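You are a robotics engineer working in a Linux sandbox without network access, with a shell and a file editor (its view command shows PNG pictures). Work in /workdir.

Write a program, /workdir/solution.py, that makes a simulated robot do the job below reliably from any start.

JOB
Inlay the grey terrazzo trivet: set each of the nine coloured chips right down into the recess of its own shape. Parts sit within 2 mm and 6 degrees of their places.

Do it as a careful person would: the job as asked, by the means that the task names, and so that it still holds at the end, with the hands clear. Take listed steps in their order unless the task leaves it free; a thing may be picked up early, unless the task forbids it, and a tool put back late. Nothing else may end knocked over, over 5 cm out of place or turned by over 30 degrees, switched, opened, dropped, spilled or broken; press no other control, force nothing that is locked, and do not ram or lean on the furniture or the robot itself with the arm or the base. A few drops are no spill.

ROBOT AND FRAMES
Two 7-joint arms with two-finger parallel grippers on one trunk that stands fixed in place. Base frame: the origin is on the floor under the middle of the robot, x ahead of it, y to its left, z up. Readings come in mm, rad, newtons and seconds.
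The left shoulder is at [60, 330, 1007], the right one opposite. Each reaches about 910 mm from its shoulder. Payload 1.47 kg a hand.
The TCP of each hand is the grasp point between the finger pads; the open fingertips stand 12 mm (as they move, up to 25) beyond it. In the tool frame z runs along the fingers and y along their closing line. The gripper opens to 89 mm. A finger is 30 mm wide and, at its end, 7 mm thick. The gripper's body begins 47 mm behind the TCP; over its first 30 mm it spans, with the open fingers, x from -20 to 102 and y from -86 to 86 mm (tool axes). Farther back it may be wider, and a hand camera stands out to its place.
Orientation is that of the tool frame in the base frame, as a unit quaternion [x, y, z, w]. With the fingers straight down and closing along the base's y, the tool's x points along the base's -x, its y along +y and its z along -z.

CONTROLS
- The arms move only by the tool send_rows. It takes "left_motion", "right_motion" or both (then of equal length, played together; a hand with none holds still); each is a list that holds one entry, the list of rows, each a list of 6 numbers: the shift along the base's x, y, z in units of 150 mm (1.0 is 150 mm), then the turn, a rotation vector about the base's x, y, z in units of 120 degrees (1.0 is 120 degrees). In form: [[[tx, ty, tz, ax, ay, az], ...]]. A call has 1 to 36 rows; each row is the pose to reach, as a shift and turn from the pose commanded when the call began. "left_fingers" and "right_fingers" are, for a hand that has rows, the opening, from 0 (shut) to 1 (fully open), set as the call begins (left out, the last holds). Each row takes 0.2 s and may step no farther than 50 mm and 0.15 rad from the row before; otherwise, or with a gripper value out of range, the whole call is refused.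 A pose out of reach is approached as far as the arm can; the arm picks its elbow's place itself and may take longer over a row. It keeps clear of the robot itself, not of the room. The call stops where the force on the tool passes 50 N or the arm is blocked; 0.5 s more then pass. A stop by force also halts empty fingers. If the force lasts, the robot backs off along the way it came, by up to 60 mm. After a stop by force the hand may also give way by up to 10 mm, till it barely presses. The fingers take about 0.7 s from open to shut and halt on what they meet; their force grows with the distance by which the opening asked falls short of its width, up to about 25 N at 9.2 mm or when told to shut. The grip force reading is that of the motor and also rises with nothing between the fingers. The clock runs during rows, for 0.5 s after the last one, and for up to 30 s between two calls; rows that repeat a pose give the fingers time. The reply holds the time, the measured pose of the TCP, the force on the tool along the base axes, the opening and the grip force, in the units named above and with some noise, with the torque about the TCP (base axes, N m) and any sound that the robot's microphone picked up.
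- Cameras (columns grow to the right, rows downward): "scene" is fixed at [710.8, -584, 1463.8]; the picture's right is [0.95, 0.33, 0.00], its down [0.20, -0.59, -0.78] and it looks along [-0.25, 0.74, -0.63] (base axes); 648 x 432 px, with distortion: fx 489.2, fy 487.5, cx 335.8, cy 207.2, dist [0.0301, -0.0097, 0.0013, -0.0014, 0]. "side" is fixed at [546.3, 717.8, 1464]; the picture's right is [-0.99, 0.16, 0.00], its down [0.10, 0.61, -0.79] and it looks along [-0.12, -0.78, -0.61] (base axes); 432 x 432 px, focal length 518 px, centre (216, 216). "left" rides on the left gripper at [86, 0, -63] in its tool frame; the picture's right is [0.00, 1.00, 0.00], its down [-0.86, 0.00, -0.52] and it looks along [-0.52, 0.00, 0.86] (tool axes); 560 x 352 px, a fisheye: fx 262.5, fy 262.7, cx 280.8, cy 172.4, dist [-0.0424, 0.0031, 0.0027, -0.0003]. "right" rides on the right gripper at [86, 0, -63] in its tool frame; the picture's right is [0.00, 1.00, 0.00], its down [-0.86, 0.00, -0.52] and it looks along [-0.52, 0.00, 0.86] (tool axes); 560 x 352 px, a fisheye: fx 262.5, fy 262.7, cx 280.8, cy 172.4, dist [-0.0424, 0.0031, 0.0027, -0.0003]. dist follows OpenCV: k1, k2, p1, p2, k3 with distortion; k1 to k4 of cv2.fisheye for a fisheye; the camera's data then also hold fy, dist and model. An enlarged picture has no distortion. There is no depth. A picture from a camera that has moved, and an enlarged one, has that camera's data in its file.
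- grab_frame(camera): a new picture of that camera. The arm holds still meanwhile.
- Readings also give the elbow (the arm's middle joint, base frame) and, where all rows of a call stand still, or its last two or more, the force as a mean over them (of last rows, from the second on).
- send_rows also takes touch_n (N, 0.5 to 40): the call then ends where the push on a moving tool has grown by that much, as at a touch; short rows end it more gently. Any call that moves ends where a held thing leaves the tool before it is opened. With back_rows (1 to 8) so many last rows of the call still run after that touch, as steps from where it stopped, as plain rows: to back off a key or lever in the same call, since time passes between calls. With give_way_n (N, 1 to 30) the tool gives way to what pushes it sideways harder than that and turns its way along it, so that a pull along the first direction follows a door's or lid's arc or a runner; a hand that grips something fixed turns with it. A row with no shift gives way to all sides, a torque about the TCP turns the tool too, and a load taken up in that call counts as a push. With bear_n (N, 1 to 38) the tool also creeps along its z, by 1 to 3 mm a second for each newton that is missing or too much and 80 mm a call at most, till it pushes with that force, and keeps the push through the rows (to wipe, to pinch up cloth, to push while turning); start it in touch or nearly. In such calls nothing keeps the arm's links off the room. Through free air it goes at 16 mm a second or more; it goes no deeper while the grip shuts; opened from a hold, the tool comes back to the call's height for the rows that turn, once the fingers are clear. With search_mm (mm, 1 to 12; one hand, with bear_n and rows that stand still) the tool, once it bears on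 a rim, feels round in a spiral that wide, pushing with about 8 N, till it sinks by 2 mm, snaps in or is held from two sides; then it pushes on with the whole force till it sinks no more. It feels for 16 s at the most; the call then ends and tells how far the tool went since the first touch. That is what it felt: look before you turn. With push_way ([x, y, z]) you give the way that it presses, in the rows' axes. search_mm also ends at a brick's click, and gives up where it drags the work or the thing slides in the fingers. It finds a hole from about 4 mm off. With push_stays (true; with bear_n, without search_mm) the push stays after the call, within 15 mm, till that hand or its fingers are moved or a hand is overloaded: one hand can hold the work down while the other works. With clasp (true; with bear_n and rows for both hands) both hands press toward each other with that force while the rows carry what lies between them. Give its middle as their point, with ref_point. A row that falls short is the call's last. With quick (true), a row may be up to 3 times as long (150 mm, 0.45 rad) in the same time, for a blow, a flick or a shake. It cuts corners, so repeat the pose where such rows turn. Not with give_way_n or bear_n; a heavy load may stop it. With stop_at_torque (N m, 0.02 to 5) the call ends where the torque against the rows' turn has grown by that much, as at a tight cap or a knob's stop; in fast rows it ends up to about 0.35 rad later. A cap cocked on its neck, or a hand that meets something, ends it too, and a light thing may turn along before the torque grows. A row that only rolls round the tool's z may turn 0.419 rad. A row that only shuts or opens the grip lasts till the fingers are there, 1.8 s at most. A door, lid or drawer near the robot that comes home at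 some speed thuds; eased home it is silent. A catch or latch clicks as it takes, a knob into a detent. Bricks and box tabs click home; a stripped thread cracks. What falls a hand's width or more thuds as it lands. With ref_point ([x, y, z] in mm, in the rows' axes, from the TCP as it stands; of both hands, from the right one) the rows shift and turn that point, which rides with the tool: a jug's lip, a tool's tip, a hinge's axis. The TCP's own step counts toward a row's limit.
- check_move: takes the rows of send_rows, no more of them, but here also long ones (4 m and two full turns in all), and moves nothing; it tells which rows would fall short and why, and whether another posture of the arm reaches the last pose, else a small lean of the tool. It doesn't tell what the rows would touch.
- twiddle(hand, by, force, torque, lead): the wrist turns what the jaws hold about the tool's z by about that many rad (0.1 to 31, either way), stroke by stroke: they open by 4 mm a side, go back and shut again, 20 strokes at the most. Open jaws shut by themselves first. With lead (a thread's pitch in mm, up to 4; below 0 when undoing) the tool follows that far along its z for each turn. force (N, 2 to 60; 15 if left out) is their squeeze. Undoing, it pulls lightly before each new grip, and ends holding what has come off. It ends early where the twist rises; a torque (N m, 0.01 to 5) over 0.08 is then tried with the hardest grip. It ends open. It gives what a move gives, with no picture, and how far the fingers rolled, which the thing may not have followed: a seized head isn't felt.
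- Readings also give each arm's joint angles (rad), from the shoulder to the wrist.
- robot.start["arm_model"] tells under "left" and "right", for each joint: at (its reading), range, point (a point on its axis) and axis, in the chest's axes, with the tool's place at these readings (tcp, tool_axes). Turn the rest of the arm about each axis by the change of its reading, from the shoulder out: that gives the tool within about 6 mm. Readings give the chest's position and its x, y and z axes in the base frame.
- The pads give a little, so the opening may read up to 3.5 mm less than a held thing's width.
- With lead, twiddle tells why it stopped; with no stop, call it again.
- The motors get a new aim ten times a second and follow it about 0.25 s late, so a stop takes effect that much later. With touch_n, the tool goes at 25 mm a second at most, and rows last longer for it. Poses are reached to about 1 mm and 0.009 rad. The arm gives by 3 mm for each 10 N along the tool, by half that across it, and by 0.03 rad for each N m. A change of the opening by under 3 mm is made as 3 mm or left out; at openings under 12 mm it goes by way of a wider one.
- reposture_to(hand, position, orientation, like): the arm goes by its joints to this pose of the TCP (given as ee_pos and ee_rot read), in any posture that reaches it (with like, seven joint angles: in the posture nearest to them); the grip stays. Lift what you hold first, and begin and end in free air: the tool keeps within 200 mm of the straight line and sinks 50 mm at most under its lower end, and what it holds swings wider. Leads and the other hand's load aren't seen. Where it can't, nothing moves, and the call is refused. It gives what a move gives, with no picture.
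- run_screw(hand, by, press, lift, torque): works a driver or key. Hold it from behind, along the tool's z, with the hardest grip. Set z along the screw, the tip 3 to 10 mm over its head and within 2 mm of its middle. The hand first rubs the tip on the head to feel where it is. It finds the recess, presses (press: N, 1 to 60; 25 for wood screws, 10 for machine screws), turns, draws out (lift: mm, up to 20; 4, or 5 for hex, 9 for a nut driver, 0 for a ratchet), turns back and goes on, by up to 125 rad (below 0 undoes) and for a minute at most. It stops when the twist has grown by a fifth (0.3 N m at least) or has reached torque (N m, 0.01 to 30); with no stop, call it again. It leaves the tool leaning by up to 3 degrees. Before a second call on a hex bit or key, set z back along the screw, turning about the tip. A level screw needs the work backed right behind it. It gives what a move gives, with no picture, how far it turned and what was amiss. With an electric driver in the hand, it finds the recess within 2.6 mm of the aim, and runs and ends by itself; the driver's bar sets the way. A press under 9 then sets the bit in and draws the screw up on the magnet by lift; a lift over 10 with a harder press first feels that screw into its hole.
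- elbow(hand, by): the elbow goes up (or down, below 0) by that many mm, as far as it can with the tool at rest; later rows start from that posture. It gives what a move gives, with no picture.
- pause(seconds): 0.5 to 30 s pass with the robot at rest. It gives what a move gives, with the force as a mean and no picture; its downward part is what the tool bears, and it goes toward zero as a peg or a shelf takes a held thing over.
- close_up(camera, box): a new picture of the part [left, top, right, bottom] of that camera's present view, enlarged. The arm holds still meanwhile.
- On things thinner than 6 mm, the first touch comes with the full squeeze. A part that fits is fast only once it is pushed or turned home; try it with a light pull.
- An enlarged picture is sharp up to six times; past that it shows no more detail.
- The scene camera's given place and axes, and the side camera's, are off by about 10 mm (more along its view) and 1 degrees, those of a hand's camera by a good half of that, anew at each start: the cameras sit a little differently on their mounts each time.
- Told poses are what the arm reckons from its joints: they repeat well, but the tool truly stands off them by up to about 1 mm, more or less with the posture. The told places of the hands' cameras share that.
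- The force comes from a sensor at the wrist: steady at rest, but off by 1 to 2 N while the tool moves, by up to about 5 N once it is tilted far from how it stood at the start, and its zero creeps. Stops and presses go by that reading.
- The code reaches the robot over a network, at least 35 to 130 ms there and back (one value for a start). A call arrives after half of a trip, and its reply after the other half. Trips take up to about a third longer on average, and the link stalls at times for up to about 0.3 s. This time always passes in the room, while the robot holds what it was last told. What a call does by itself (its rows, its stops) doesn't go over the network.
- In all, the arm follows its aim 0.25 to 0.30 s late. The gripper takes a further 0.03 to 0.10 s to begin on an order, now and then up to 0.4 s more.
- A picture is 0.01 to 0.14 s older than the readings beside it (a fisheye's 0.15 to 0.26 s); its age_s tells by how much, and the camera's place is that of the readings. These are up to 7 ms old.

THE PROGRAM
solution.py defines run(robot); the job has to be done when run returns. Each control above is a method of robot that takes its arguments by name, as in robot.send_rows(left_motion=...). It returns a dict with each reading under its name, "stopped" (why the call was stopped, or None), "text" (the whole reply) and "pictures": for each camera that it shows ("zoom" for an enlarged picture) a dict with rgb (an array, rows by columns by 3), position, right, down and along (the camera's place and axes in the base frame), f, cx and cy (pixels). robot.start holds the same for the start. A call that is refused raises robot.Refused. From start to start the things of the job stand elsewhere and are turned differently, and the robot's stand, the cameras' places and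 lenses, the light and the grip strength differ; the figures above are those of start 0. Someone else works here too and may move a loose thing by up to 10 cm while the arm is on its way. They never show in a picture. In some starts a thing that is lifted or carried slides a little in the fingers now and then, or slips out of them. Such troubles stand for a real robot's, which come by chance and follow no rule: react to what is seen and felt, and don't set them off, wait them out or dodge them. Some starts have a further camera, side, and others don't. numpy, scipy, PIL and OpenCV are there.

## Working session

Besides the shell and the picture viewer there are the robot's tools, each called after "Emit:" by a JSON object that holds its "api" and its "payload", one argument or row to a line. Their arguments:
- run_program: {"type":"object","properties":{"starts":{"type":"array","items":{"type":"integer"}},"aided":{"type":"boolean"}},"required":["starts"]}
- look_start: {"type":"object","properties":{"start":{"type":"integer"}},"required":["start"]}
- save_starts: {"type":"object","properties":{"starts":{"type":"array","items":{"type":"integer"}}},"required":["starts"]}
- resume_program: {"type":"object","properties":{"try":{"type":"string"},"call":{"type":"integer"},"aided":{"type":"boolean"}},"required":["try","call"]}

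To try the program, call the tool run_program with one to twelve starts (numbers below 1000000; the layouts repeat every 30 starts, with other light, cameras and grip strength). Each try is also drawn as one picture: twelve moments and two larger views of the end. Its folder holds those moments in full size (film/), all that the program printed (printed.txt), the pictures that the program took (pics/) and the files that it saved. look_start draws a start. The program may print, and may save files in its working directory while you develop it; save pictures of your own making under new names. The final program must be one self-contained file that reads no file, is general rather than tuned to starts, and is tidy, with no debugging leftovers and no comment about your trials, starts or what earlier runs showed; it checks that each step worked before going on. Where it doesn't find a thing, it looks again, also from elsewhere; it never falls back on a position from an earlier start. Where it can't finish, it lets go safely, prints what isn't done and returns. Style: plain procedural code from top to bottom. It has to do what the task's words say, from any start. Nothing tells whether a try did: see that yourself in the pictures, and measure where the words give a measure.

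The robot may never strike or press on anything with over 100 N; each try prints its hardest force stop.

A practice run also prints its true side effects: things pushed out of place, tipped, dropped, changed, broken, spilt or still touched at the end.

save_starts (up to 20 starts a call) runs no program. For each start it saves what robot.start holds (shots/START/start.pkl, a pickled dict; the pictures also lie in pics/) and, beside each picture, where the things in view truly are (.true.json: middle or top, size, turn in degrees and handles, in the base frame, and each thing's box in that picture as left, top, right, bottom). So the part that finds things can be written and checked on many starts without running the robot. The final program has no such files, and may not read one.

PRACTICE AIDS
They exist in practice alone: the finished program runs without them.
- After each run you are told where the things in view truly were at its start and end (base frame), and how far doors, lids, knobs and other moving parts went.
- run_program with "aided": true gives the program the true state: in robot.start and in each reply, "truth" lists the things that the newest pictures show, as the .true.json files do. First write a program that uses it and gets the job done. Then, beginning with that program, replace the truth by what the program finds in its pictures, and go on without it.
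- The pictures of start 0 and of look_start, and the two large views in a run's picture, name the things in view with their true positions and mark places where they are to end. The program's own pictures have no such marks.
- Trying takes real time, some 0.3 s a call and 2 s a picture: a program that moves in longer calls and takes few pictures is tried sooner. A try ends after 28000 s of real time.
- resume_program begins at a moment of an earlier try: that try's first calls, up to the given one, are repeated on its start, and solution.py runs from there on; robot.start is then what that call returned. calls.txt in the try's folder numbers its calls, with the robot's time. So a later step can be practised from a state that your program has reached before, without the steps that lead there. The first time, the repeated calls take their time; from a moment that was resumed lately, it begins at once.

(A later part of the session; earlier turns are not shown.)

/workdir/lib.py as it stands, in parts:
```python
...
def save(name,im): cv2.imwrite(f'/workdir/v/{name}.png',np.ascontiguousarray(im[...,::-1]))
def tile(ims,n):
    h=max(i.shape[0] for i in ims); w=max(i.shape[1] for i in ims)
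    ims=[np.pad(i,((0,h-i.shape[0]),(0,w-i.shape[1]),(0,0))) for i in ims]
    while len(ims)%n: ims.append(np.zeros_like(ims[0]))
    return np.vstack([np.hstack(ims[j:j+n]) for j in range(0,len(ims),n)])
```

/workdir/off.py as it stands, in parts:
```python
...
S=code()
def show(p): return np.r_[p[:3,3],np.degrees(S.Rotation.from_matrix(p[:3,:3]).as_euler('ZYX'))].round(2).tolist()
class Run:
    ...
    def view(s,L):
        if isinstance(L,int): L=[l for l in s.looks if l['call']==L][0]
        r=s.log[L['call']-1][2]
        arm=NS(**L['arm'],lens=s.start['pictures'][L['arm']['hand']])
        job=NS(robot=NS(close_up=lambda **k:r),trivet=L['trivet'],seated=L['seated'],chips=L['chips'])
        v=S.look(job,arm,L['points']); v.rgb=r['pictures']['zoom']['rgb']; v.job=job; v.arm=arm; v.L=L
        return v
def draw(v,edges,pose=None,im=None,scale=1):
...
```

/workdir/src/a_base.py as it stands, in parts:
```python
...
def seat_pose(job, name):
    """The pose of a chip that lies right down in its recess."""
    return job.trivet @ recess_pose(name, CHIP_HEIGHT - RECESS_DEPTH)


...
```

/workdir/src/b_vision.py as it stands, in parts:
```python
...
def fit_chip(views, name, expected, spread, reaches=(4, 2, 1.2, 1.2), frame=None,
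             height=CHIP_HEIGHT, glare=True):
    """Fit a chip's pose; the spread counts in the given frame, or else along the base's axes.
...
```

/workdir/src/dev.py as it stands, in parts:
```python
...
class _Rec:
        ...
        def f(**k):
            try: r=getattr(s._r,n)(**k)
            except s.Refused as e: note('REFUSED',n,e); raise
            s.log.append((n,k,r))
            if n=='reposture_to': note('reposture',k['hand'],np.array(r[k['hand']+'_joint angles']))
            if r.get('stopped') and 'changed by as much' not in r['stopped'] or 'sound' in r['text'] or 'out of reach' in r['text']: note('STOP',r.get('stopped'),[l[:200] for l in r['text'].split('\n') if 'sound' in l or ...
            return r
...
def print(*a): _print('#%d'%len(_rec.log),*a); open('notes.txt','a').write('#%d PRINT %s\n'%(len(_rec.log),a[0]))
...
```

Emit:
{"api": "run_program", "payload": {
  "starts": [1,2,7,11],
  "aided": true
}}

```text
start 1: the program ran to its end; ended at 544 s after 291 calls; force stops 0; side effects: none; picture: runs/012_start1/film.png
truly, at the start (base frame, mm): grey terrazzo trivet middle [662.0, 54.0, 857.0], turned -88.0 degrees; red chip middle [597.0, -96.0, 858.0], turned 1.0 degrees; yellow chip middle [720.0, 268.0, 858.0], turned -169.0 degrees; teal chip middle [611.0, 325.0, 858.0], turned 66.0 degrees; purple chip middle [648.0, -185.0, 858.0], turned -146.0 degrees; orange chip middle [749.0, -195.0, 858.0], turned 4.0 degrees; green chip middle [621.0, 227.0, 858.0], turned 37.0 degrees; blue chip middle [573.0, -161.0, 858.0], turned 180.0 degrees; pink chip middle [686.0, 333.0, 858.0], turned 50.0 degrees; black chip middle [693.0, -110.0, 858.0], turned 5.0 degrees
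truly, at the end (base frame, mm): grey terrazzo trivet middle [662.0, 54.0, 857.0], turned -88.0 degrees; red chip middle [724.0, 121.0, 866.0], turned -68.0 degrees; yellow chip middle [726.0, 59.0, 866.0], turned 27.0 degrees; teal chip middle [725.0, -5.0, 866.0], turned -128.0 degrees; purple chip middle [660.0, 114.0, 866.0], turned -24.0 degrees; orange chip middle [662.0, 52.0, 866.0], turned -104.0 degrees; green chip middle [664.0, -7.0, 866.0], turned -38.0 degrees; blue chip middle [602.0, 114.0, 866.0], turned 71.0 degrees; pink chip middle [604.0, 57.0, 866.0], turned 111.0 degrees; black chip middle [602.0, -8.0, 866.0], turned 11.0 degrees
truly, parts that move: stirrer power key slides from 0 (shut) to 2 (open) mm: -0 at the start, -0 to -0 on the way, -0 at the end
#170 STOP stopped in row 6 (right hand): the held thing left the tool; the commanded pose is now the measured one []
#170 Looking again: the orange chip slipped out of the fingers.
#196 STUDY orange [726.08, -151.03, 865.66] [723.33, -148.99, 866.11, -16.48, -0.94, 0.31] 0 0.99 0.44 0.99 492.0
#204 STOP stopped in row 5 (right hand): the held thing left the tool; the commanded pose is now the measured one []
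#204 Looking again: the orange chip slipped out of the fingers.
#237 STUDY orange [728.08, -149.03, 865.66] [723.82, -146.89, 866.04, -15.01, -0.04, -0.92] 0 0.92 0.38 1.0 494.0
#291 All nine chips are set in.
calls 291 cpu 21 wall 838 clock 544.0

start 2: the program ran to its end; ended at 1328 s after 651 calls; force stops 0; side effects: none; picture: runs/012_start2/film.png
truly, at the start (base frame, mm): grey terrazzo trivet middle [614.0, -53.0, 857.0], turned -91.0 degrees; red chip middle [533.0, -199.0, 858.0], turned -23.0 degrees; yellow chip middle [634.0, 117.0, 858.0], turned 140.0 degrees; teal chip middle [592.0, 198.0, 858.0], turned 90.0 degrees; purple chip middle [629.0, -327.0, 858.0], turned 51.0 degrees; orange chip middle [717.0, -270.0, 858.0], turned 60.0 degrees; green chip middle [544.0, 140.0, 858.0], turned -100.0 degrees; blue chip middle [535.0, -309.0, 858.0], turned -161.0 degrees; pink chip middle [669.0, 211.0, 858.0], turned 178.0 degrees; black chip middle [643.0, -217.0, 858.0], turned -78.0 degrees
truly, at the end (base frame, mm): grey terrazzo trivet middle [614.0, -53.0, 857.0], turned -91.0 degrees; red chip middle [678.0, 11.0, 866.0], turned -71.0 degrees; yellow chip middle [678.0, -52.0, 866.0], turned 24.0 degrees; teal chip middle [674.0, -115.0, 866.0], turned 49.0 degrees; purple chip middle [614.0, 7.0, 866.0], turned -26.0 degrees; orange chip middle [614.0, -55.0, 866.0], turned -106.0 degrees; green chip middle [613.0, -115.0, 866.0], turned -41.0 degrees; blue chip middle [556.0, 8.0, 866.0], turned 69.0 degrees; pink chip middle [555.0, -48.0, 866.0], turned 109.0 degrees; black chip middle [551.0, -113.0, 866.0], turned 9.0 degrees
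truly, parts that move: spray bottle trigger turns from 0 (shut) to 20 (open) degrees: -0 at the start, -0 to -0 on the way, -0 at the end; stirrer power key slides from 0 (shut) to 2 (open) mm: -0 at the start, -0 to -0 on the way, -0 at the end; curing cabinet door turns from 0 (shut) to 110 (open) degrees: 0 at the start, 0 to 0 on the way, 0 at the end
1 STUDY green [777.73, -287.8, 865.79] [787.32, -295.77, 870.5, -0.62, -1.49, 117.18] 7 27.22 9.81 0.36 174.0
#360 Looking again: the orange chip's recess is not where it was.
#392 STUDY orange [607.73, -98.8, 865.79] [616.86, -107.4, 890.07, -102.77, 1.05, -0.76] 0 1.3 24.28 0.85 434.0
#399 STUDY green [623.73, -126.8, 865.79] [624.38, -141.01, 886.81, 129.27, -55.56, -86.04] 5 10.65 12.32 0.18 88.0
#406 STUDY green [777.73, -246.8, 865.79] [779.62, -258.75, 883.97, -86.66, -53.9, -91.26] 5 12.15 10.14 0.36 166.0
#413 STUDY green [777.73, -290.8, 865.79] [763.52, -276.93, 866.45, 90.17, -0.12, -97.69] 4 7.69 4.77 0.33 150.0
#420 STUDY green [591.73, -101.8, 865.79] [603.29, -97.85, 861.17, 76.15, 3.57, 87.82] 7 4.19 -2.43 0.27 130.0
#437 STUDY green [629.73, -131.8, 865.79] [624.87, -141.46, 884.66, 130.27, -57.73, -86.36] 5 8.48 10.19 0.21 104.0
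#444 STUDY green [779.73, -253.8, 865.79] [763.44, -259.3, 884.49, 92.87, 52.3, -86.99] 3 9.8 14.42 0.36 172.0
#451 STUDY green [847.73, -287.8, 865.79] [832.16, -281.53, 877.88, 0.31, 0.1, -58.78] 4 31.22 9.72 0.35 170.0
#458 STUDY green [777.73, -287.8, 865.79] [763.5, -277.06, 868.41, 90.57, -2.65, -97.25] 4 7.72 5.8 0.37 170.0
#517 STUDY green [609.73, -113.8, 865.79] [613.07, -114.13, 874.0, -40.48, 0.44, -4.6] 0 4.62 7.24 0.69 330.0
#537 STUDY green [603.69, -257.13, 865.79] [603.69, -256.31, 866.11, -40.14, -0.11, -0.63] 0 0.63 0.32 1.0 456.0
#567 STUDY black [550.3, -113.23, 865.79] [549.85, -113.87, 887.88, 9.24, -0.5, 10.38] 0 10.39 19.88 0.46 226.0
#583 STUDY black [463.73, 143.2, 866.69] [449.81, 161.96, 852.56, -89.97, -2.06, 118.65] 5 28.72 -10.17 0.31 148.0
#592 STUDY black [463.73, -218.8, 865.79] [451.91, -232.71, 858.59, -88.48, -3.38, 100.48] 5 11.0 -5.24 0.25 122.0
#601 STUDY black [463.73, -67.8, 865.79] [453.66, -52.03, 861.38, 90.5, 0.59, -92.16] 3 2.24 -1.11 0.29 140.0
#610 STUDY black [463.73, -19.8, 865.79] [450.08, 0.43, 853.55, -79.54, 27.58, 111.33] 6 18.88 -8.23 0.3 144.0
#626 STUDY black [859.73, -369.8, 865.79] [873.77, -370.46, 874.67, 0.11, 1.51, 120.6] 5 30.64 13.82 0.37 156.0
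#633 STUDY black [723.73, -379.8, 865.79] [717.21, -375.22, 874.5, 91.43, 4.93, 103.81] 5 14.65 11.97 0.18 80.0
#640 STUDY black [459.73, -291.8, 865.79] [454.88, -298.99, 838.2, 90.14, 0.79, -172.71] 1 7.33 -13.46 0.27 132.0
#649 STUDY black [767.73, -369.8, 865.79] [780.03, -367.69, 839.87, -179.72, 0.78, -164.85] 1 15.17 -13.48 0.28 134.0
#651 Not set in: black.
calls 651 cpu 131 wall 1874 clock 1328.2

start 7: the program ran to its end; ended at 634 s after 342 calls; force stops 0; side effects: none; picture: runs/012_start7/film.png
truly, at the start (base frame, mm): grey terrazzo trivet middle [615.0, 65.0, 857.0], turned -90.0 degrees; red chip middle [513.0, -104.0, 858.0], turned 101.0 degrees; yellow chip middle [644.0, 219.0, 858.0], turned -64.0 degrees; teal chip middle [504.0, 298.0, 858.0], turned -104.0 degrees; purple chip middle [591.0, -199.0, 858.0], turned 11.0 degrees; orange chip middle [698.0, -144.0, 858.0], turned -23.0 degrees; green chip middle [528.0, 212.0, 858.0], turned -146.0 degrees; blue chip middle [525.0, -186.0, 858.0], turned -49.0 degrees; pink chip middle [604.0, 288.0, 858.0], turned -66.0 degrees; black chip middle [582.0, -70.0, 858.0], turned 90.0 degrees
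truly, at the end (base frame, mm): grey terrazzo trivet middle [615.0, 65.0, 857.0], turned -90.0 degrees; red chip middle [678.0, 131.0, 866.0], turned -69.0 degrees; yellow chip middle [679.0, 68.0, 866.0], turned 25.0 degrees; teal chip middle [677.0, 3.0, 866.0], turned 50.0 degrees; purple chip middle [614.0, 125.0, 866.0], turned -24.0 degrees; orange chip middle [615.0, 63.0, 866.0], turned -105.0 degrees; green chip middle [617.0, 3.0, 866.0], turned -40.0 degrees; blue chip middle [556.0, 125.0, 866.0], turned 70.0 degrees; pink chip middle [556.0, 69.0, 866.0], turned 111.0 degrees; black chip middle [554.0, 3.0, 866.0], turned 10.0 degrees
#170 STOP stopped in row 12 (left hand): the held thing left the tool; the commanded pose is now the measured one []
#170 Looking again: the pink chip slipped out of the fingers.
#191 STUDY pink [587.14, 217.78, 866.68] [581.44, 216.7, 867.18, -130.67, 0.93, -0.25] 0 0.96 0.51 0.9 418.0
#199 STOP stopped in row 16 (left hand): the held thing left the tool; the commanded pose is now the measured one []
#199 Looking again: the pink chip slipped out of the fingers.
#222 STUDY pink [555.14, 143.78, 866.68] [554.27, 135.61, 890.72, 139.2, 2.3, 0.99] 0 2.5 24.05 0.83 404.0
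#243 Looking again: the teal chip is not where it was.
#270 STUDY teal [523.14, 367.78, 866.68] [521.34, 364.4, 867.17, 74.7, -1.64, -1.73] 0 2.38 0.51 0.97 452.0
#342 All nine chips are set in.
calls 342 cpu 28 wall 923 clock 634.4

start 11: the program ran to its end; ended at 398 s after 219 calls; force stops 0; side effects: none; picture: runs/012_start11/film.png
truly, at the start (base frame, mm): grey terrazzo trivet middle [655.0, -54.0, 857.0], turned -92.0 degrees; red chip middle [604.0, -202.0, 858.0], turned -29.0 degrees; yellow chip middle [667.0, 113.0, 858.0], turned -114.0 degrees; teal chip middle [621.0, 223.0, 858.0], turned -152.0 degrees; purple chip middle [660.0, -292.0, 858.0], turned 91.0 degrees; orange chip middle [753.0, -201.0, 858.0], turned 1.0 degrees; green chip middle [564.0, 138.0, 858.0], turned 132.0 degrees; blue chip middle [581.0, -264.0, 858.0], turned 26.0 degrees; pink chip middle [745.0, 175.0, 858.0], turned 101.0 degrees; black chip middle [786.0, -85.0, 858.0], turned 97.0 degrees
truly, at the end (base frame, mm): grey terrazzo trivet middle [655.0, -54.0, 857.0], turned -92.0 degrees; red chip middle [721.0, 10.0, 866.0], turned -72.0 degrees; yellow chip middle [719.0, -54.0, 866.0], turned 23.0 degrees; teal chip middle [714.0, -117.0, 866.0], turned -132.0 degrees; purple chip middle [657.0, 6.0, 866.0], turned -27.0 degrees; orange chip middle [655.0, -55.0, 866.0], turned -107.0 degrees; green chip middle [653.0, -115.0, 866.0], turned -42.0 degrees; blue chip middle [598.0, 9.0, 866.0], turned 68.0 degrees; pink chip middle [596.0, -47.0, 866.0], turned 108.0 degrees; black chip middle [591.0, -112.0, 866.0], turned 8.0 degrees
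truly, parts that move: spray bottle trigger turns from 0 (shut) to 20 (open) degrees: -0 at the start, -0 to -0 on the way, -0 at the end
#219 All nine chips are set in.
calls 219 cpu 14 wall 628 clock 398.0
```

```bash
cd /workdir; grep -v "lower\|hover\|search" runs/012_start2/notes.txt | cut -c1-190 | head -150
```

```text
#5 reposture right [-0.35, -0.38, -0.01, 2.05, -0.0, 1.48, -0.52]
#7 trivet 0.9 [613.97, -50.0, 850.33, -1.0, 0.0, 0.0] 1.0 1220.0 [613.99, -49.67, 852.8, -0.87, 0.23, 0.18]
#19 cal [0.97, 2.78, -11.61, 0.0, 0.0, -0.0] [613.1, -52.6, 863.79, -0.69, 0.0, 0.0]
#24 reposture right [-0.35, -0.38, -0.01, 2.05, -0.0, 1.48, -0.52]
#37 cal [-1.42, 1.91, -14.11, 0.0, 0.01, -0.01] [613.73, -53.8, 864.69, -0.98, 0.0, 0.0]
#39 pink left True 2.1 [177.86, -0.0] [554.82, -48.19, 874.69, 109.02, 0.0, 0.0]
#45  grip 0.0 [-0.35, 0.07, 0.0, -0.25, -0.0, 0.0] 1.0 88.0 -0.12
#48  held 0.0 [0.0, 0.01, -0.12, 0.0, 0.01, -0.01] 0.82 72.0 -0.07
#48  recess [0.15, 0.12, -0.13, 0.08, 0.01, 0.02] 0.99 358.0 0.11
#55  seated pink 1 [-0.6, -0.39, 0.0, -0.0, -0.0, -0.01] 0.91 146.0
#55 red left True 8.0 [157.39, 8.0] [678.05, 11.21, 874.69, -70.98, 0.0, 0.0]
#61  grip -0.1 [-0.34, -0.27, 0.0, -0.22, -0.0, -0.0] 1.0 72.0 -0.16
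#63 STOP stopped in row 12 (left hand): the held thing left the tool; the commanded pose is now the measured one []
#63 PRINT Looking again: the red chip slipped out of the fingers.
#67 trivet 0.75 [613.73, -53.8, 864.59, -1.0, 0.0, 0.0] 0.97 1052.0 [613.87, -53.83, 864.62, -0.97, -0.33, 0.55]
#69  seated pink 1 [0.2, -0.56, 0.0, 0.33, 0.0, -0.01] 1.0 136.0
#75 reposture left [-0.35, -0.38, -0.02, 2.05, -0.0, 1.48, -0.52]
#83 STUDY red [639.73, -8.8, 865.79] [641.79, 3.62, 880.17, -62.26, -0.36, -1.25] 0 1.3 14.38 0.95 460.0
#85 red left True 8.0 [117.74, 8.0] [678.05, 11.21, 874.69, -70.98, 0.0, 0.0]
#91  grip -0.1 [0.03, -0.45, -0.0, -0.29, -0.0, -0.0] 1.0 72.0 -0.16
#94  held -0.1 [-0.0, -0.03, 0.13, -0.0, -0.0, 0.0] 1.0 72.0 -0.21
#94  recess [0.03, -0.03, -0.04, 0.06, -0.01, 0.01] 0.97 300.0 0.15
#101  seated red 1 [0.55, -0.17, 0.0, 0.11, -0.0, 0.01] 0.96 148.0
#101 yellow left True 20.16 [-82.45, 8.0] [677.47, -52.29, 874.69, 24.02, 0.0, 0.0]
#108  grip -0.08 [-0.45, -0.45, -0.0, -0.09, 0.0, -0.01] 1.0 100.0 -0.2
#111  held -0.08 [0.0, 0.0, -0.04, -0.01, 0.0, -0.0] 1.0 100.0 -0.22
#111  recess [-0.06, 0.05, -0.07, -0.07, -0.03, 0.0] 0.96 246.0 0.11
#118  seated yellow 1 [0.45, 0.01, 0.0, -0.12, -0.0, -0.0] 0.85 136.0
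#120 green right True 0.0 [-99.12, -0.0] [612.99, -114.8, 873.79, -40.98, 0.0, 0.0]
#126  grip 0.1 [-0.69, 0.5, -0.0, 0.0, 0.0, -0.0] 1.0 62.0 -0.07
#129  held 0.1 [0.0, 0.02, -0.12, -0.01, 0.0, 0.0] 1.0 66.0 -0.09
#129  recess [-0.95, 0.5, -0.06, 0.28, 0.02, -0.01] 0.94 374.0 0.14
#136  seated green 1 [-1.63, 0.96, 0.01, 0.33, -0.01, -0.01] 1.0 156.0
#136 black right True 0.0 [102.48, -0.0] [550.3, -113.23, 873.79, 9.02, 0.0, 0.0]
#143  grip -0.2 [-0.34, 0.27, -0.0, 0.32, -0.01, 0.0] 0.92 66.0 -0.15
#146  held -0.2 [-0.0, 0.03, 0.06, 0.01, -0.0, 0.0] 1.0 72.0 -0.14
#146  recess [-0.04, 1.17, -0.01, 0.43, -0.0, 0.0] 0.97 124.0 0.11
#153  seated black 1 [0.35, 0.53, 0.0, -0.53, -0.01, -0.0] 0.76 118.0
#153 orange right True 0.0 [-119.72, -0.0] [613.6, -55.4, 873.79, -105.98, 0.0, 0.0]
#159  grip 0.0 [-0.01, -0.11, -0.0, -0.43, -0.01, 0.0] 1.0 90.0 0.04
#163  held 0.0 [0.0, 0.01, -0.93, 0.02, 0.01, 0.01] 0.75 66.0 0.25
#163  recess [-0.65, -0.28, 0.0, 0.09, -0.0, -0.0] 0.96 188.0 0.16
#164 STOP stopped in row 4 (right hand): the held thing left the tool; the commanded pose is now the measured one []
#164 PRINT Looking again: the orange chip slipped out of the fingers.
#168 trivet 0.89 [613.73, -51.8, 863.89, -1.0, 0.0, 0.0] 0.94 516.0 [613.81, -52.31, 863.93, -0.69, -0.25, 0.01]
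#170  seated black 1 [1.48, 1.35, 0.01, -0.03, 0.01, 0.0] 0.33 48.0
#170  seated green 1 [-1.05, 1.19, 0.0, 0.67, 0.0, -0.0] 0.97 128.0
#170  seated pink 1 [0.66, -0.58, 0.0, 0.39, 0.01, 0.01] 0.87 118.0
#170  seated red 1 [-0.68, -0.91, 0.0, 0.34, 0.01, -0.01] 1.0 142.0
#170  seated yellow 1 [-0.37, 1.67, 0.01, -0.03, -0.0, 0.01] 0.85 116.0
#176  seated black 3 [-0.3, 1.51, -0.84, 0.05, -0.85, -0.51] 0.66 292.0
#182 reposture right [-0.34, -0.38, -0.02, 2.04, -0.01, 1.48, -0.52]
#190  seated orange 3 [-0.46, -0.39, -1.43, 2.05, 8.93, -0.33] 0.33 150.0
#190 STUDY orange [613.73, -47.8, 866.69] [615.59, -46.53, 878.8, -102.53, 11.21, 4.48] 0 12.06 7.46 0.75 396.0
#193 reposture left [-0.34, -0.38, -0.02, 2.04, -0.01, 1.48, -0.52]
#193 orange right False 33.62 [-135.21, -0.0] [602.74, -258.51, 870.44, -102.53, 11.21, 4.48]
#199  grip 0.06 [0.12, -0.43, 0.06, -0.05, -0.01, 0.0] 0.79 74.0 0.23
#213 STUDY orange [603.69, -257.13, 865.79] [603.59, -257.7, 865.9, -105.71, 0.67, -0.01] 0 0.67 0.11 0.98 468.0
#213 blue right True 0.0 [-160.91, -0.0] [555.59, 8.5, 873.79, 69.02, 0.0, 0.0]
#219  grip -0.1 [0.04, 0.5, -0.0, 0.17, 0.0, -0.0] 0.94 64.0 -0.17
#222  held -0.1 [-0.0, 0.01, -1.98, 0.0, 0.01, -0.0] 1.0 72.0 -0.23
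#222  recess [0.38, 0.92, -0.01, 0.22, 0.01, 0.01] 0.88 260.0 0.1
#229  seated blue 1 [-0.11, 0.56, 0.0, 0.16, -0.02, -0.0] 0.85 136.0
#229 purple right True 0.0 [51.01, -0.0] [614.26, 6.5, 873.79, -25.98, 0.0, 0.0]
#235  grip 0.1 [-0.08, -0.11, -0.0, 0.3, 0.0, -0.01] 1.0 80.0 -0.17
#240  held 0.1 [0.0, 0.03, -0.15, 0.01, -0.0, 0.0] 1.0 80.0 -0.16
#240  recess [-0.39, 0.54, 0.01, 0.06, 0.0, 0.01] 0.94 244.0 0.04
#247  seated purple 1 [-1.34, 0.91, 0.0, 0.31, -0.01, 0.01] 0.92 148.0
#251 reposture right [-0.35, -0.38, -0.01, 2.04, -0.0, 1.48, -0.52]
#251 orange right True 0.0 [74.29, -0.0] [613.6, -55.4, 873.79, -105.98, 0.0, 0.0]
#257  grip 0.0 [0.17, 0.65, -0.0, -0.07, -0.0, 0.0] 1.0 88.0 -0.01
#259 STOP stopped in row 7 (right hand): the held thing left the tool; the commanded pose is now the measured one []
#259 PRINT Looking again: the orange chip slipped out of the fingers.
#263 trivet 0.8 [613.73, -51.8, 863.89, -1.0, 0.0, 0.0] 1.0 272.0 [613.89, -52.36, 863.89, -0.67, -0.04, -0.47]
#265  seated black 1 [1.11, 1.88, 0.0, 0.48, 0.0, 0.01] 0.64 92.0
#265  seated blue 1 [0.56, -0.13, 0.0, 0.55, -0.01, -0.01] 0.97 144.0
#265  seated green 1 [-1.15, 1.57, 0.0, 0.5, 0.0, 0.0] 0.48 64.0
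#265  seated pink 1 [0.79, -0.79, 0.0, 0.53, 0.01, 0.0] 0.85 116.0
#265  seated purple 1 [-1.04, 0.77, 0.0, 0.39, -0.0, 0.01] 0.82 112.0
#265  seated red 1 [-0.83, -0.73, 0.0, 0.44, 0.01, -0.01] 1.0 142.0
#265  seated yellow 1 [-0.15, 1.79, 0.01, -0.01, -0.0, 0.01] 0.82 112.0
#271  seated green 3 [-0.68, 0.47, -0.87, 1.54, -1.54, 1.11] 0.37 166.0
#271 STUDY green [612.99, -114.8, 865.79] [612.89, -120.1, 873.16, -55.79, -88.63, 61.79] 5 25.17 -1.74 0.22 98.0
#285 STUDY orange [607.73, -102.8, 865.79] [616.25, -107.45, 890.43, -102.78, 0.07, 0.02] 0 0.07 24.64 0.89 440.0
#292  seated green 3 [-1.2, 0.73, -0.47, 1.25, -1.33, 0.92] 0.36 160.0
#292 STUDY green [623.73, -126.8, 865.79] [628.68, -117.29, 867.59, -73.5, -68.81, -97.56] 5 4.01 -6.57 0.22 102.0
#299 STUDY green [777.73, -246.8, 865.79] [779.09, -262.32, 885.21, -90.32, 4.48, -92.91] 4 5.34 22.56 0.36 178.0
#306 STUDY green [777.73, -290.8, 865.79] [787.59, -295.54, 871.0, 0.1, -0.2, 119.75] 7 29.75 10.93 0.35 172.0
#313 STUDY green [591.73, -99.8, 865.79] [602.25, -97.85, 863.94, -103.08, -1.24, -86.58] 4 3.64 0.79 0.24 118.0
#316 reposture right [-0.35, -0.38, -0.01, 2.05, -0.01, 1.47, -0.52]
#330  seated green 3 [-1.05, 0.87, -0.57, 0.64, 0.74, -0.34] 0.43 190.0
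#330 STUDY green [629.73, -131.8, 865.79] [624.4, -141.19, 885.51, 129.11, -57.46, -85.71] 5 8.81 10.95 0.19 94.0
#337 STUDY green [779.73, -253.8, 865.79] [763.56, -259.72, 885.32, -86.7, -53.99, 87.07] 6 5.3 15.08 0.34 166.0
#344 STUDY green [847.73, -285.8, 865.79] [832.55, -281.84, 877.92, 0.28, 0.15, -61.18] 4 28.82 10.07 0.36 178.0
#351 STUDY green [777.73, -287.8, 865.79] [787.32, -295.77, 870.5, -0.62, -1.49, 117.18] 7 27.22 9.81 0.36 174.0
#351 orange right True 0.0 [77.22, -0.0] [613.6, -55.4, 873.79, -105.98, 0.0, 0.0]
#357  grip 0.0 [-0.16, -0.09, -0.0, -0.02, 0.0, -0.01] 1.0 88.0 -0.22
#360  held 0.0 [0.0, 0.0, -0.4, 0.0, -0.0, -0.0] 1.0 88.0 -0.06
#360  recess [-1.74, -0.59, -0.01, 0.83, -0.0, 0.0] 0.59 114.0 0.5
#360 PRINT Looking again: the orange chip's recess is not where it was.
#370 trivet 0.87 [613.73, -51.8, 863.89, -1.0, 0.0, 0.0] 0.76 310.0 [613.99, -52.38, 863.89, -0.76, 0.01, -0.47]
#372  seated black 1 [1.57, 1.79, 0.01, -0.14, 0.0, 0.0] 0.36 52.0
#372  seated blue 1 [0.83, 0.11, 0.0, 0.72, -0.01, -0.01] 0.95 140.0
#372  seated pink 1 [1.06, -0.73, 0.0, 0.62, 0.02, 0.01] 0.85 116.0
#372  seated purple 1 [-1.24, 0.9, 0.0, 0.18, -0.0, 0.01] 0.82 112.0
#372  seated red 1 [-1.07, -0.79, 0.0, 0.37, 0.0, -0.0] 1.0 142.0
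#372  seated yellow 1 [-0.21, 2.03, 0.01, -0.09, -0.0, 0.01] 0.79 108.0
#378  seated black 3 [-0.37, 1.64, -0.65, 0.35, -1.74, -1.99] 0.55 242.0
#392 STUDY orange [607.73, -98.8, 865.79] [616.86, -107.4, 890.07, -102.77, 1.05, -0.76] 0 1.3 24.28 0.85 434.0
#399  seated green 3 [-0.95, 0.61, -0.75, 2.02, -0.94, 0.6] 0.36 160.0
#399 STUDY green [623.73, -126.8, 865.79] [624.38, -141.01, 886.81, 129.27, -55.56, -86.04] 5 10.65 12.32 0.18 88.0
#406 STUDY green [777.73, -246.8, 865.79] [779.62, -258.75, 883.97, -86.66, -53.9, -91.26] 5 12.15 10.14 0.36 166.0
#413 STUDY green [777.73, -290.8, 865.79] [763.52, -276.93, 866.45, 90.17, -0.12, -97.69] 4 7.69 4.77 0.33 150.0
#420  seated green 3 [-1.22, 1.03, -0.56, 0.18, -0.36, -0.39] 0.39 172.0
#420 STUDY green [591.73, -101.8, 865.79] [603.29, -97.85, 861.17, 76.15, 3.57, 87.82] 7 4.19 -2.43 0.27 130.0
#423 reposture right [-0.35, -0.38, -0.01, 2.05, -0.0, 1.48, -0.52]
#437  seated green 3 [-1.17, 0.91, -0.72, 0.92, -0.03, -0.37] 0.45 200.0
#437 STUDY green [629.73, -131.8, 865.79] [624.87, -141.46, 884.66, 130.27, -57.73, -86.36] 5 8.48 10.19 0.21 104.0
#444 STUDY green [779.73, -253.8, 865.79] [763.44, -259.3, 884.49, 92.87, 52.3, -86.99] 3 9.8 14.42 0.36 172.0
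#451 STUDY green [847.73, -287.8, 865.79] [832.16, -281.53, 877.88, 0.31, 0.1, -58.78] 4 31.22 9.72 0.35 170.0
#458 STUDY green [777.73, -287.8, 865.79] [763.5, -277.06, 868.41, 90.57, -2.65, -97.25] 4 7.72 5.8 0.37 170.0
#458 orange right True 0.0 [167.23, -0.0] [613.6, -55.4, 873.79, -105.98, 0.0, 0.0]
#464  grip 0.1 [-0.29, 0.01, 0.0, -0.15, -0.01, -0.0] 1.0 90.0 -0.04
#467  held 0.1 [0.01, -0.0, -0.07, 0.01, 0.01, 0.0] 1.0 86.0 -0.08
#467  recess [-1.11, -0.81, -0.0, 0.4, 0.0, 0.0] 0.7 140.0 0.17
#474  seated orange 1 [-1.13, 0.03, -0.0, 0.38, 0.0, -0.0] 0.78 124.0
#474 teal right True 21.0 [-91.19, 21.0] [673.68, -115.54, 873.79, 49.02, 0.0, 0.0]
#480  grip 0.1 [0.95, -0.7, 0.0, 0.15, -0.0, 0.0] 1.0 62.0 -0.08
#483  held 0.1 [0.0, 0.03, -0.22, 0.01, 0.0, 0.0] 1.0 62.0 -0.06
#483  recess [0.85, 1.6, -0.01, 0.31, -0.0, -0.0] 0.7 148.0 0.17
#490  seated teal 1 [1.74, 1.29, 0.0, 0.29, -0.0, -0.0] 0.91 134.0
#492 trivet 0.87 [613.73, -51.8, 863.89, -1.0, 0.0, 0.0] 0.42 56.0 [613.92, -52.43, 863.9, -0.82, -0.03, -1.01]
#494  seated black 1 [1.42, 1.75, 0.01, -0.06, 0.01, 0.0] 0.32 46.0
#494  seated blue 1 [0.7, 0.13, 0.0, 0.46, -0.01, -0.01] 0.99 146.0
#494  seated orange 1 [-1.07, -0.39, 0.01, 0.51, 0.0, 0.0] 0.6 82.0
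#494  seated pink 1 [1.0, -0.63, 0.0, 0.68, 0.02, 0.01] 0.78 106.0
#494  seated purple 1 [-1.51, 0.96, 0.0, -0.03, -0.01, 0.01] 0.82 112.0
#494  seated red 1 [-1.03, -0.87, 0.0, 0.44, 0.01, -0.01] 1.0 142.0
#494  seated teal 1 [1.62, 1.54, 0.0, 0.94, -0.02, -0.0] 0.99 134.0
#494  seated yellow 1 [-0.29, 2.05, 0.01, -0.07, -0.0, 0.01] 0.87 118.0
#500  seated black 3 [-0.4, 1.43, -1.01, -0.03, -1.19, 0.03] 0.66 294.0
#503 reposture right [-0.35, -0.38, -0.01, 2.04, -0.0, 1.48, -0.52]
#517  seated green 3 [-0.59, 0.41, -0.85, 0.73, -0.5, -5.36] 0.73 322.0
#517 STUDY green [609.73, -113.8, 865.79] [613.07, -114.13, 874.0, -40.48, 0.44, -4.6] 0 4.62 7.24 0.69 330.0
#517 green right False 33.21 [139.55, -0.0] [604.15, -256.68, 866.76, -40.48, 0.44, -4.6]
#523  grip -0.63 [-1.85, 0.4, 0.01, 0.13, -0.01, 0.0] 0.38 22.0 -0.5
#537 STUDY green [603.69, -257.13, 865.79] [603.69, -256.31, 866.11, -40.14, -0.11, -0.63] 0 0.63 0.32 1.0 456.0
#537 green right True 0.0 [-40.14, -0.0] [612.99, -114.8, 873.79, -40.98, 0.0, 0.0]
#544  grip 0.1 [0.3, 0.43, -0.0, 0.0, 0.0, -0.0] 1.0 62.0 -0.1
#547  held 0.1 [0.0, 0.0, -0.13, -0.0, 0.0, -0.0] 1.0 62.0 -0.09
```

View /workdir/runs/012_start2/film.png

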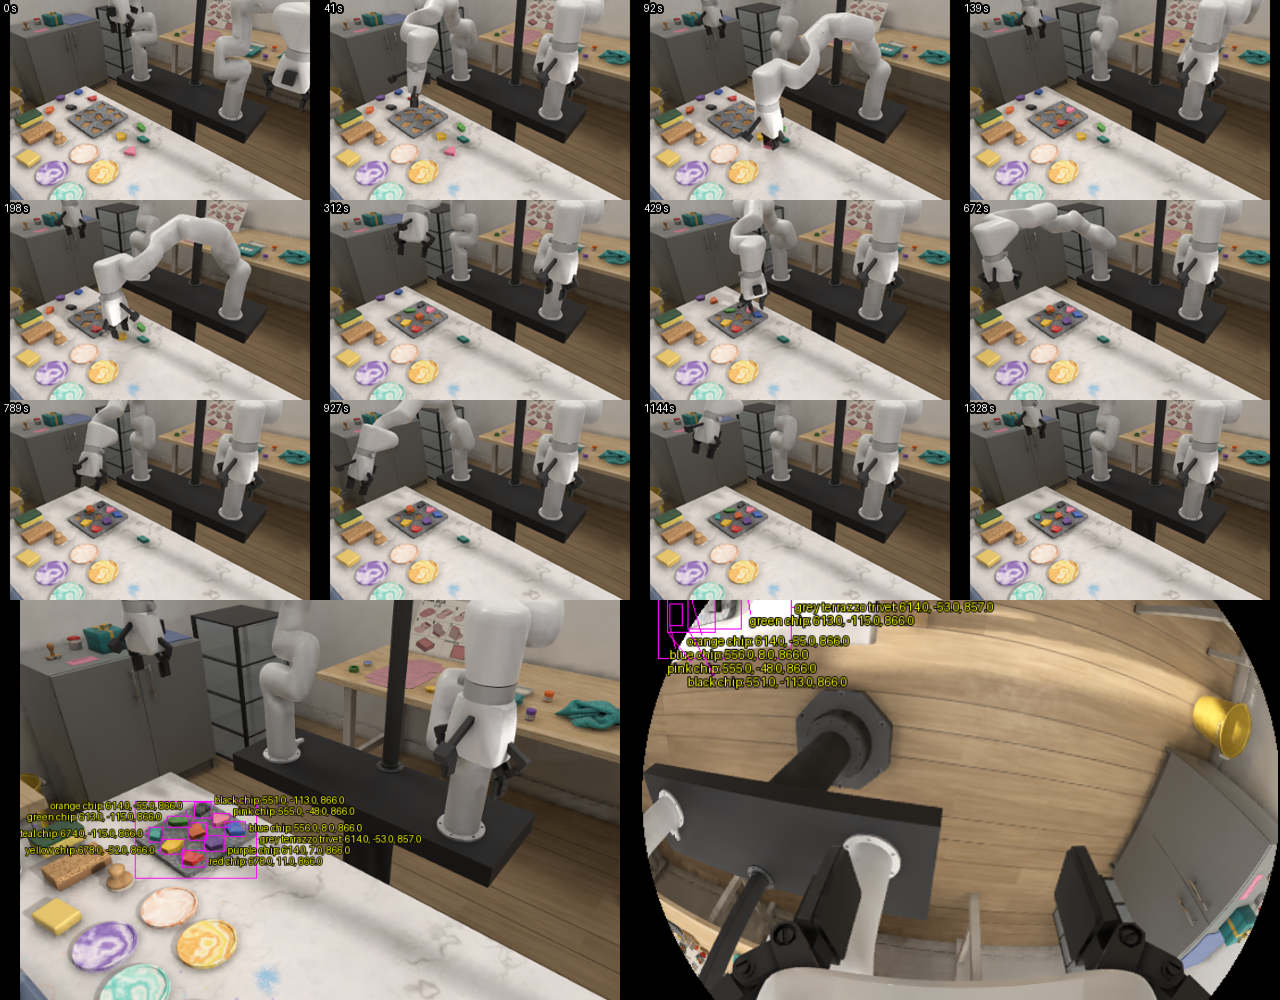

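```bash
cd /workdir; grep -v "lower\|hover\|search" runs/012_start2/notes.txt | cut -c1-190 | sed -n 150,175p; cat > t6.py <<'E'
from off import *
R=Run(12,2)
ims=[]
for c,n in ((494,'black'),(496,'black'),(498,'black'),(500,'black'),(513,'green'),(515,'green'),(517,'green'),(563,'black'),(565,'black'),(567,'black')):
    v=R.view(c); seat=S.seat_pose(v.job,n); f=S.fit_chip([v],n,seat,S.LYING,height=11.3)
    print(c,n,show(np.linalg.inv(seat)@f.pose),f.agreement,[t for t in R.log[c-1][2]['truth'] if n in t['name']])
    ims.append(cv2.resize(draw(v,f.edges),(400,400),interpolation=cv2.INTER_AREA))
save('a',tile(ims,4))
E
python3 t6.py
```

```text
#547  held 0.1 [0.0, 0.0, -0.13, -0.0, 0.0, -0.0] 1.0 62.0 -0.09
#547  recess [-0.61, 0.09, -0.01, 0.15, 0.01, 0.0] 0.94 120.0 0.2
#554  seated green 1 [-1.1, 0.51, 0.0, 0.23, 0.0, -0.0] 0.95 148.0
#557 reposture right [-0.35, -0.38, -0.01, 2.05, -0.0, 1.48, -0.52]
#559 trivet 0.93 [613.77, -51.8, 863.89, -1.0, 0.0, 0.0] 0.0 0.0 [613.77, -51.8, 863.89, -1.0, 0.0, 0.0]
#561  seated black 1 [1.85, 1.35, 0.01, -0.1, 0.0, 0.0] 0.31 44.0
#561  seated blue 1 [0.49, -0.37, 0.0, 0.57, -0.01, -0.01] 0.95 140.0
#561  seated green 1 [-0.59, 0.85, 0.01, 1.07, -0.01, -0.01] 0.97 128.0
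#561  seated orange 1 [-0.77, -0.07, 0.0, 0.33, -0.0, 0.0] 0.6 82.0
#561  seated pink 1 [0.6, -0.86, 0.0, 0.59, 0.01, 0.01] 0.85 116.0
#561  seated purple 1 [-0.69, 0.64, 0.0, 0.31, -0.0, 0.01] 0.78 106.0
#561  seated red 1 [-0.56, -0.64, 0.0, 0.34, 0.01, -0.01] 1.0 142.0
#561  seated teal 1 [1.67, 1.05, 0.0, 0.94, -0.01, -0.0] 0.99 134.0
#561  seated yellow 1 [-0.12, 1.59, 0.01, -0.11, -0.0, 0.0] 1.0 136.0
#567  seated black 3 [-0.41, 0.94, -1.08, -0.41, -1.29, 3.19] 0.46 204.0
#567 STUDY black [550.3, -113.23, 865.79] [549.85, -113.87, 887.88, 9.24, -0.5, 10.38] 0 10.39 19.88 0.46 226.0
#570 reposture right [-0.34, -0.38, -0.02, 2.04, -0.0, 1.48, -0.52]
#583 STUDY black [463.73, 143.2, 866.69] [449.81, 161.96, 852.56, -89.97, -2.06, 118.65] 5 28.72 -10.17 0.31 148.0
#586 reposture left [-0.35, -0.38, -0.01, 2.05, -0.0, 1.48, -0.52]
#592 STUDY black [463.73, -218.8, 865.79] [451.91, -232.71, 858.59, -88.48, -3.38, 100.48] 5 11.0 -5.24 0.25 122.0
#595 reposture right [-0.35, -0.38, -0.01, 2.04, -0.0, 1.48, -0.52]
#601 STUDY black [463.73, -67.8, 865.79] [453.66, -52.03, 861.38, 90.5, 0.59, -92.16] 3 2.24 -1.11 0.29 140.0
#604 reposture right [-0.35, -0.38, -0.01, 2.05, -0.0, 1.48, -0.53]
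#610 STUDY black [463.73, -19.8, 865.79] [450.08, 0.43, 853.55, -79.54, 27.58, 111.33] 6 18.88 -8.23 0.3 144.0
#626 STUDY black [859.73, -369.8, 865.79] [873.77, -370.46, 874.67, 0.11, 1.51, 120.6] 5 30.64 13.82 0.37 156.0
#633 STUDY black [723.73, -379.8, 865.79] [717.21, -375.22, 874.5, 91.43, 4.93, 103.81] 5 14.65 11.97 0.18 80.0
494 black [1.42, 1.75, 0.01, -0.06, 0.01, 0.0] 0.3194444444444444 [{'name': 'black chip', 'centre': [551.0, -113.0, 866.0], 'size': [46.0, 26.0, 16.0], 'yaw': 9.0, 'tilt': 0, 'foot_top_z': [858.0, 874.0]}]
496 black [-0.58, 2.08, 0.01, -1.16, 0.02, 0.0] 0.6282051282051282 [{'name': 'black chip', 'centre': [551.0, -113.0, 866.0], 'size': [46.0, 26.0, 16.0], 'yaw': 9.0, 'tilt': 0, 'foot_top_z': [858.0, 874.0]}]
498 black [-0.54, 1.57, 0.01, 0.08, -0.0, 0.0] 0.8636363636363636 [{'name': 'black chip', 'centre': [551.0, -113.0, 866.0], 'size': [46.0, 26.0, 16.0], 'yaw': 9.0, 'tilt': 0, 'foot_top_z': [858.0, 874.0]}]
500 black [0.54, 0.85, 0.01, 1.15, -0.01, -0.0] 0.7435897435897436 [{'name': 'black chip', 'centre': [551.0, -113.0, 866.0], 'size': [46.0, 26.0, 16.0], 'yaw': 9.0, 'tilt': 0, 'foot_top_z': [858.0, 874.0]}]
513 green [-0.65, 0.72, 0.01, -1.06, -0.01, -0.0] 0.6538461538461539 [{'name': 'green chip', 'centre': [613.0, -115.0, 866.0], 'size': [50.0, 24.0, 16.0], 'yaw': -40.0, 'tilt': 0, 'foot_top_z': [858.0, 874.0]}]
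515 green [-0.42, 0.01, 0.0, 0.45, 0.0, 0.0] 0.8636363636363636 [{'name': 'green chip', 'centre': [613.0, -115.0, 866.0], 'size': [50.0, 24.0, 16.0], 'yaw': -40.0, 'tilt': 0, 'foot_top_z': [858.0, 874.0]}]
517 green [0.01, -0.6, 0.0, -0.0, -0.01, -0.0] 0.8205128205128205 [{'name': 'green chip', 'centre': [613.0, -115.0, 866.0], 'size': [50.0, 24.0, 16.0], 'yaw': -40.0, 'tilt': 0, 'foot_top_z': [858.0, 874.0]}]
563 black [-0.81, 1.7, 0.01, -1.1, 0.02, 0.0] 0.6410256410256411 [{'name': 'black chip', 'centre': [551.0, -113.0, 866.0], 'size': [46.0, 26.0, 16.0], 'yaw': 9.0, 'tilt': 0, 'foot_top_z': [858.0, 874.0]}]
565 black [-0.39, 1.55, 0.01, 0.08, -0.0, 0.0] 0.8484848484848485 [{'name': 'black chip', 'centre': [551.0, -113.0, 866.0], 'size': [46.0, 26.0, 16.0], 'yaw': 9.0, 'tilt': 0, 'foot_top_z': [858.0, 874.0]}]
567 black [0.71, 0.76, 0.01, 1.25, -0.01, -0.0] 0.6923076923076923 [{'name': 'black chip', 'centre': [551.0, -113.0, 866.0], 'size': [46.0, 26.0, 16.0], 'yaw': 9.0, 'tilt': 0, 'foot_top_z': [858.0, 874.0]}]
```

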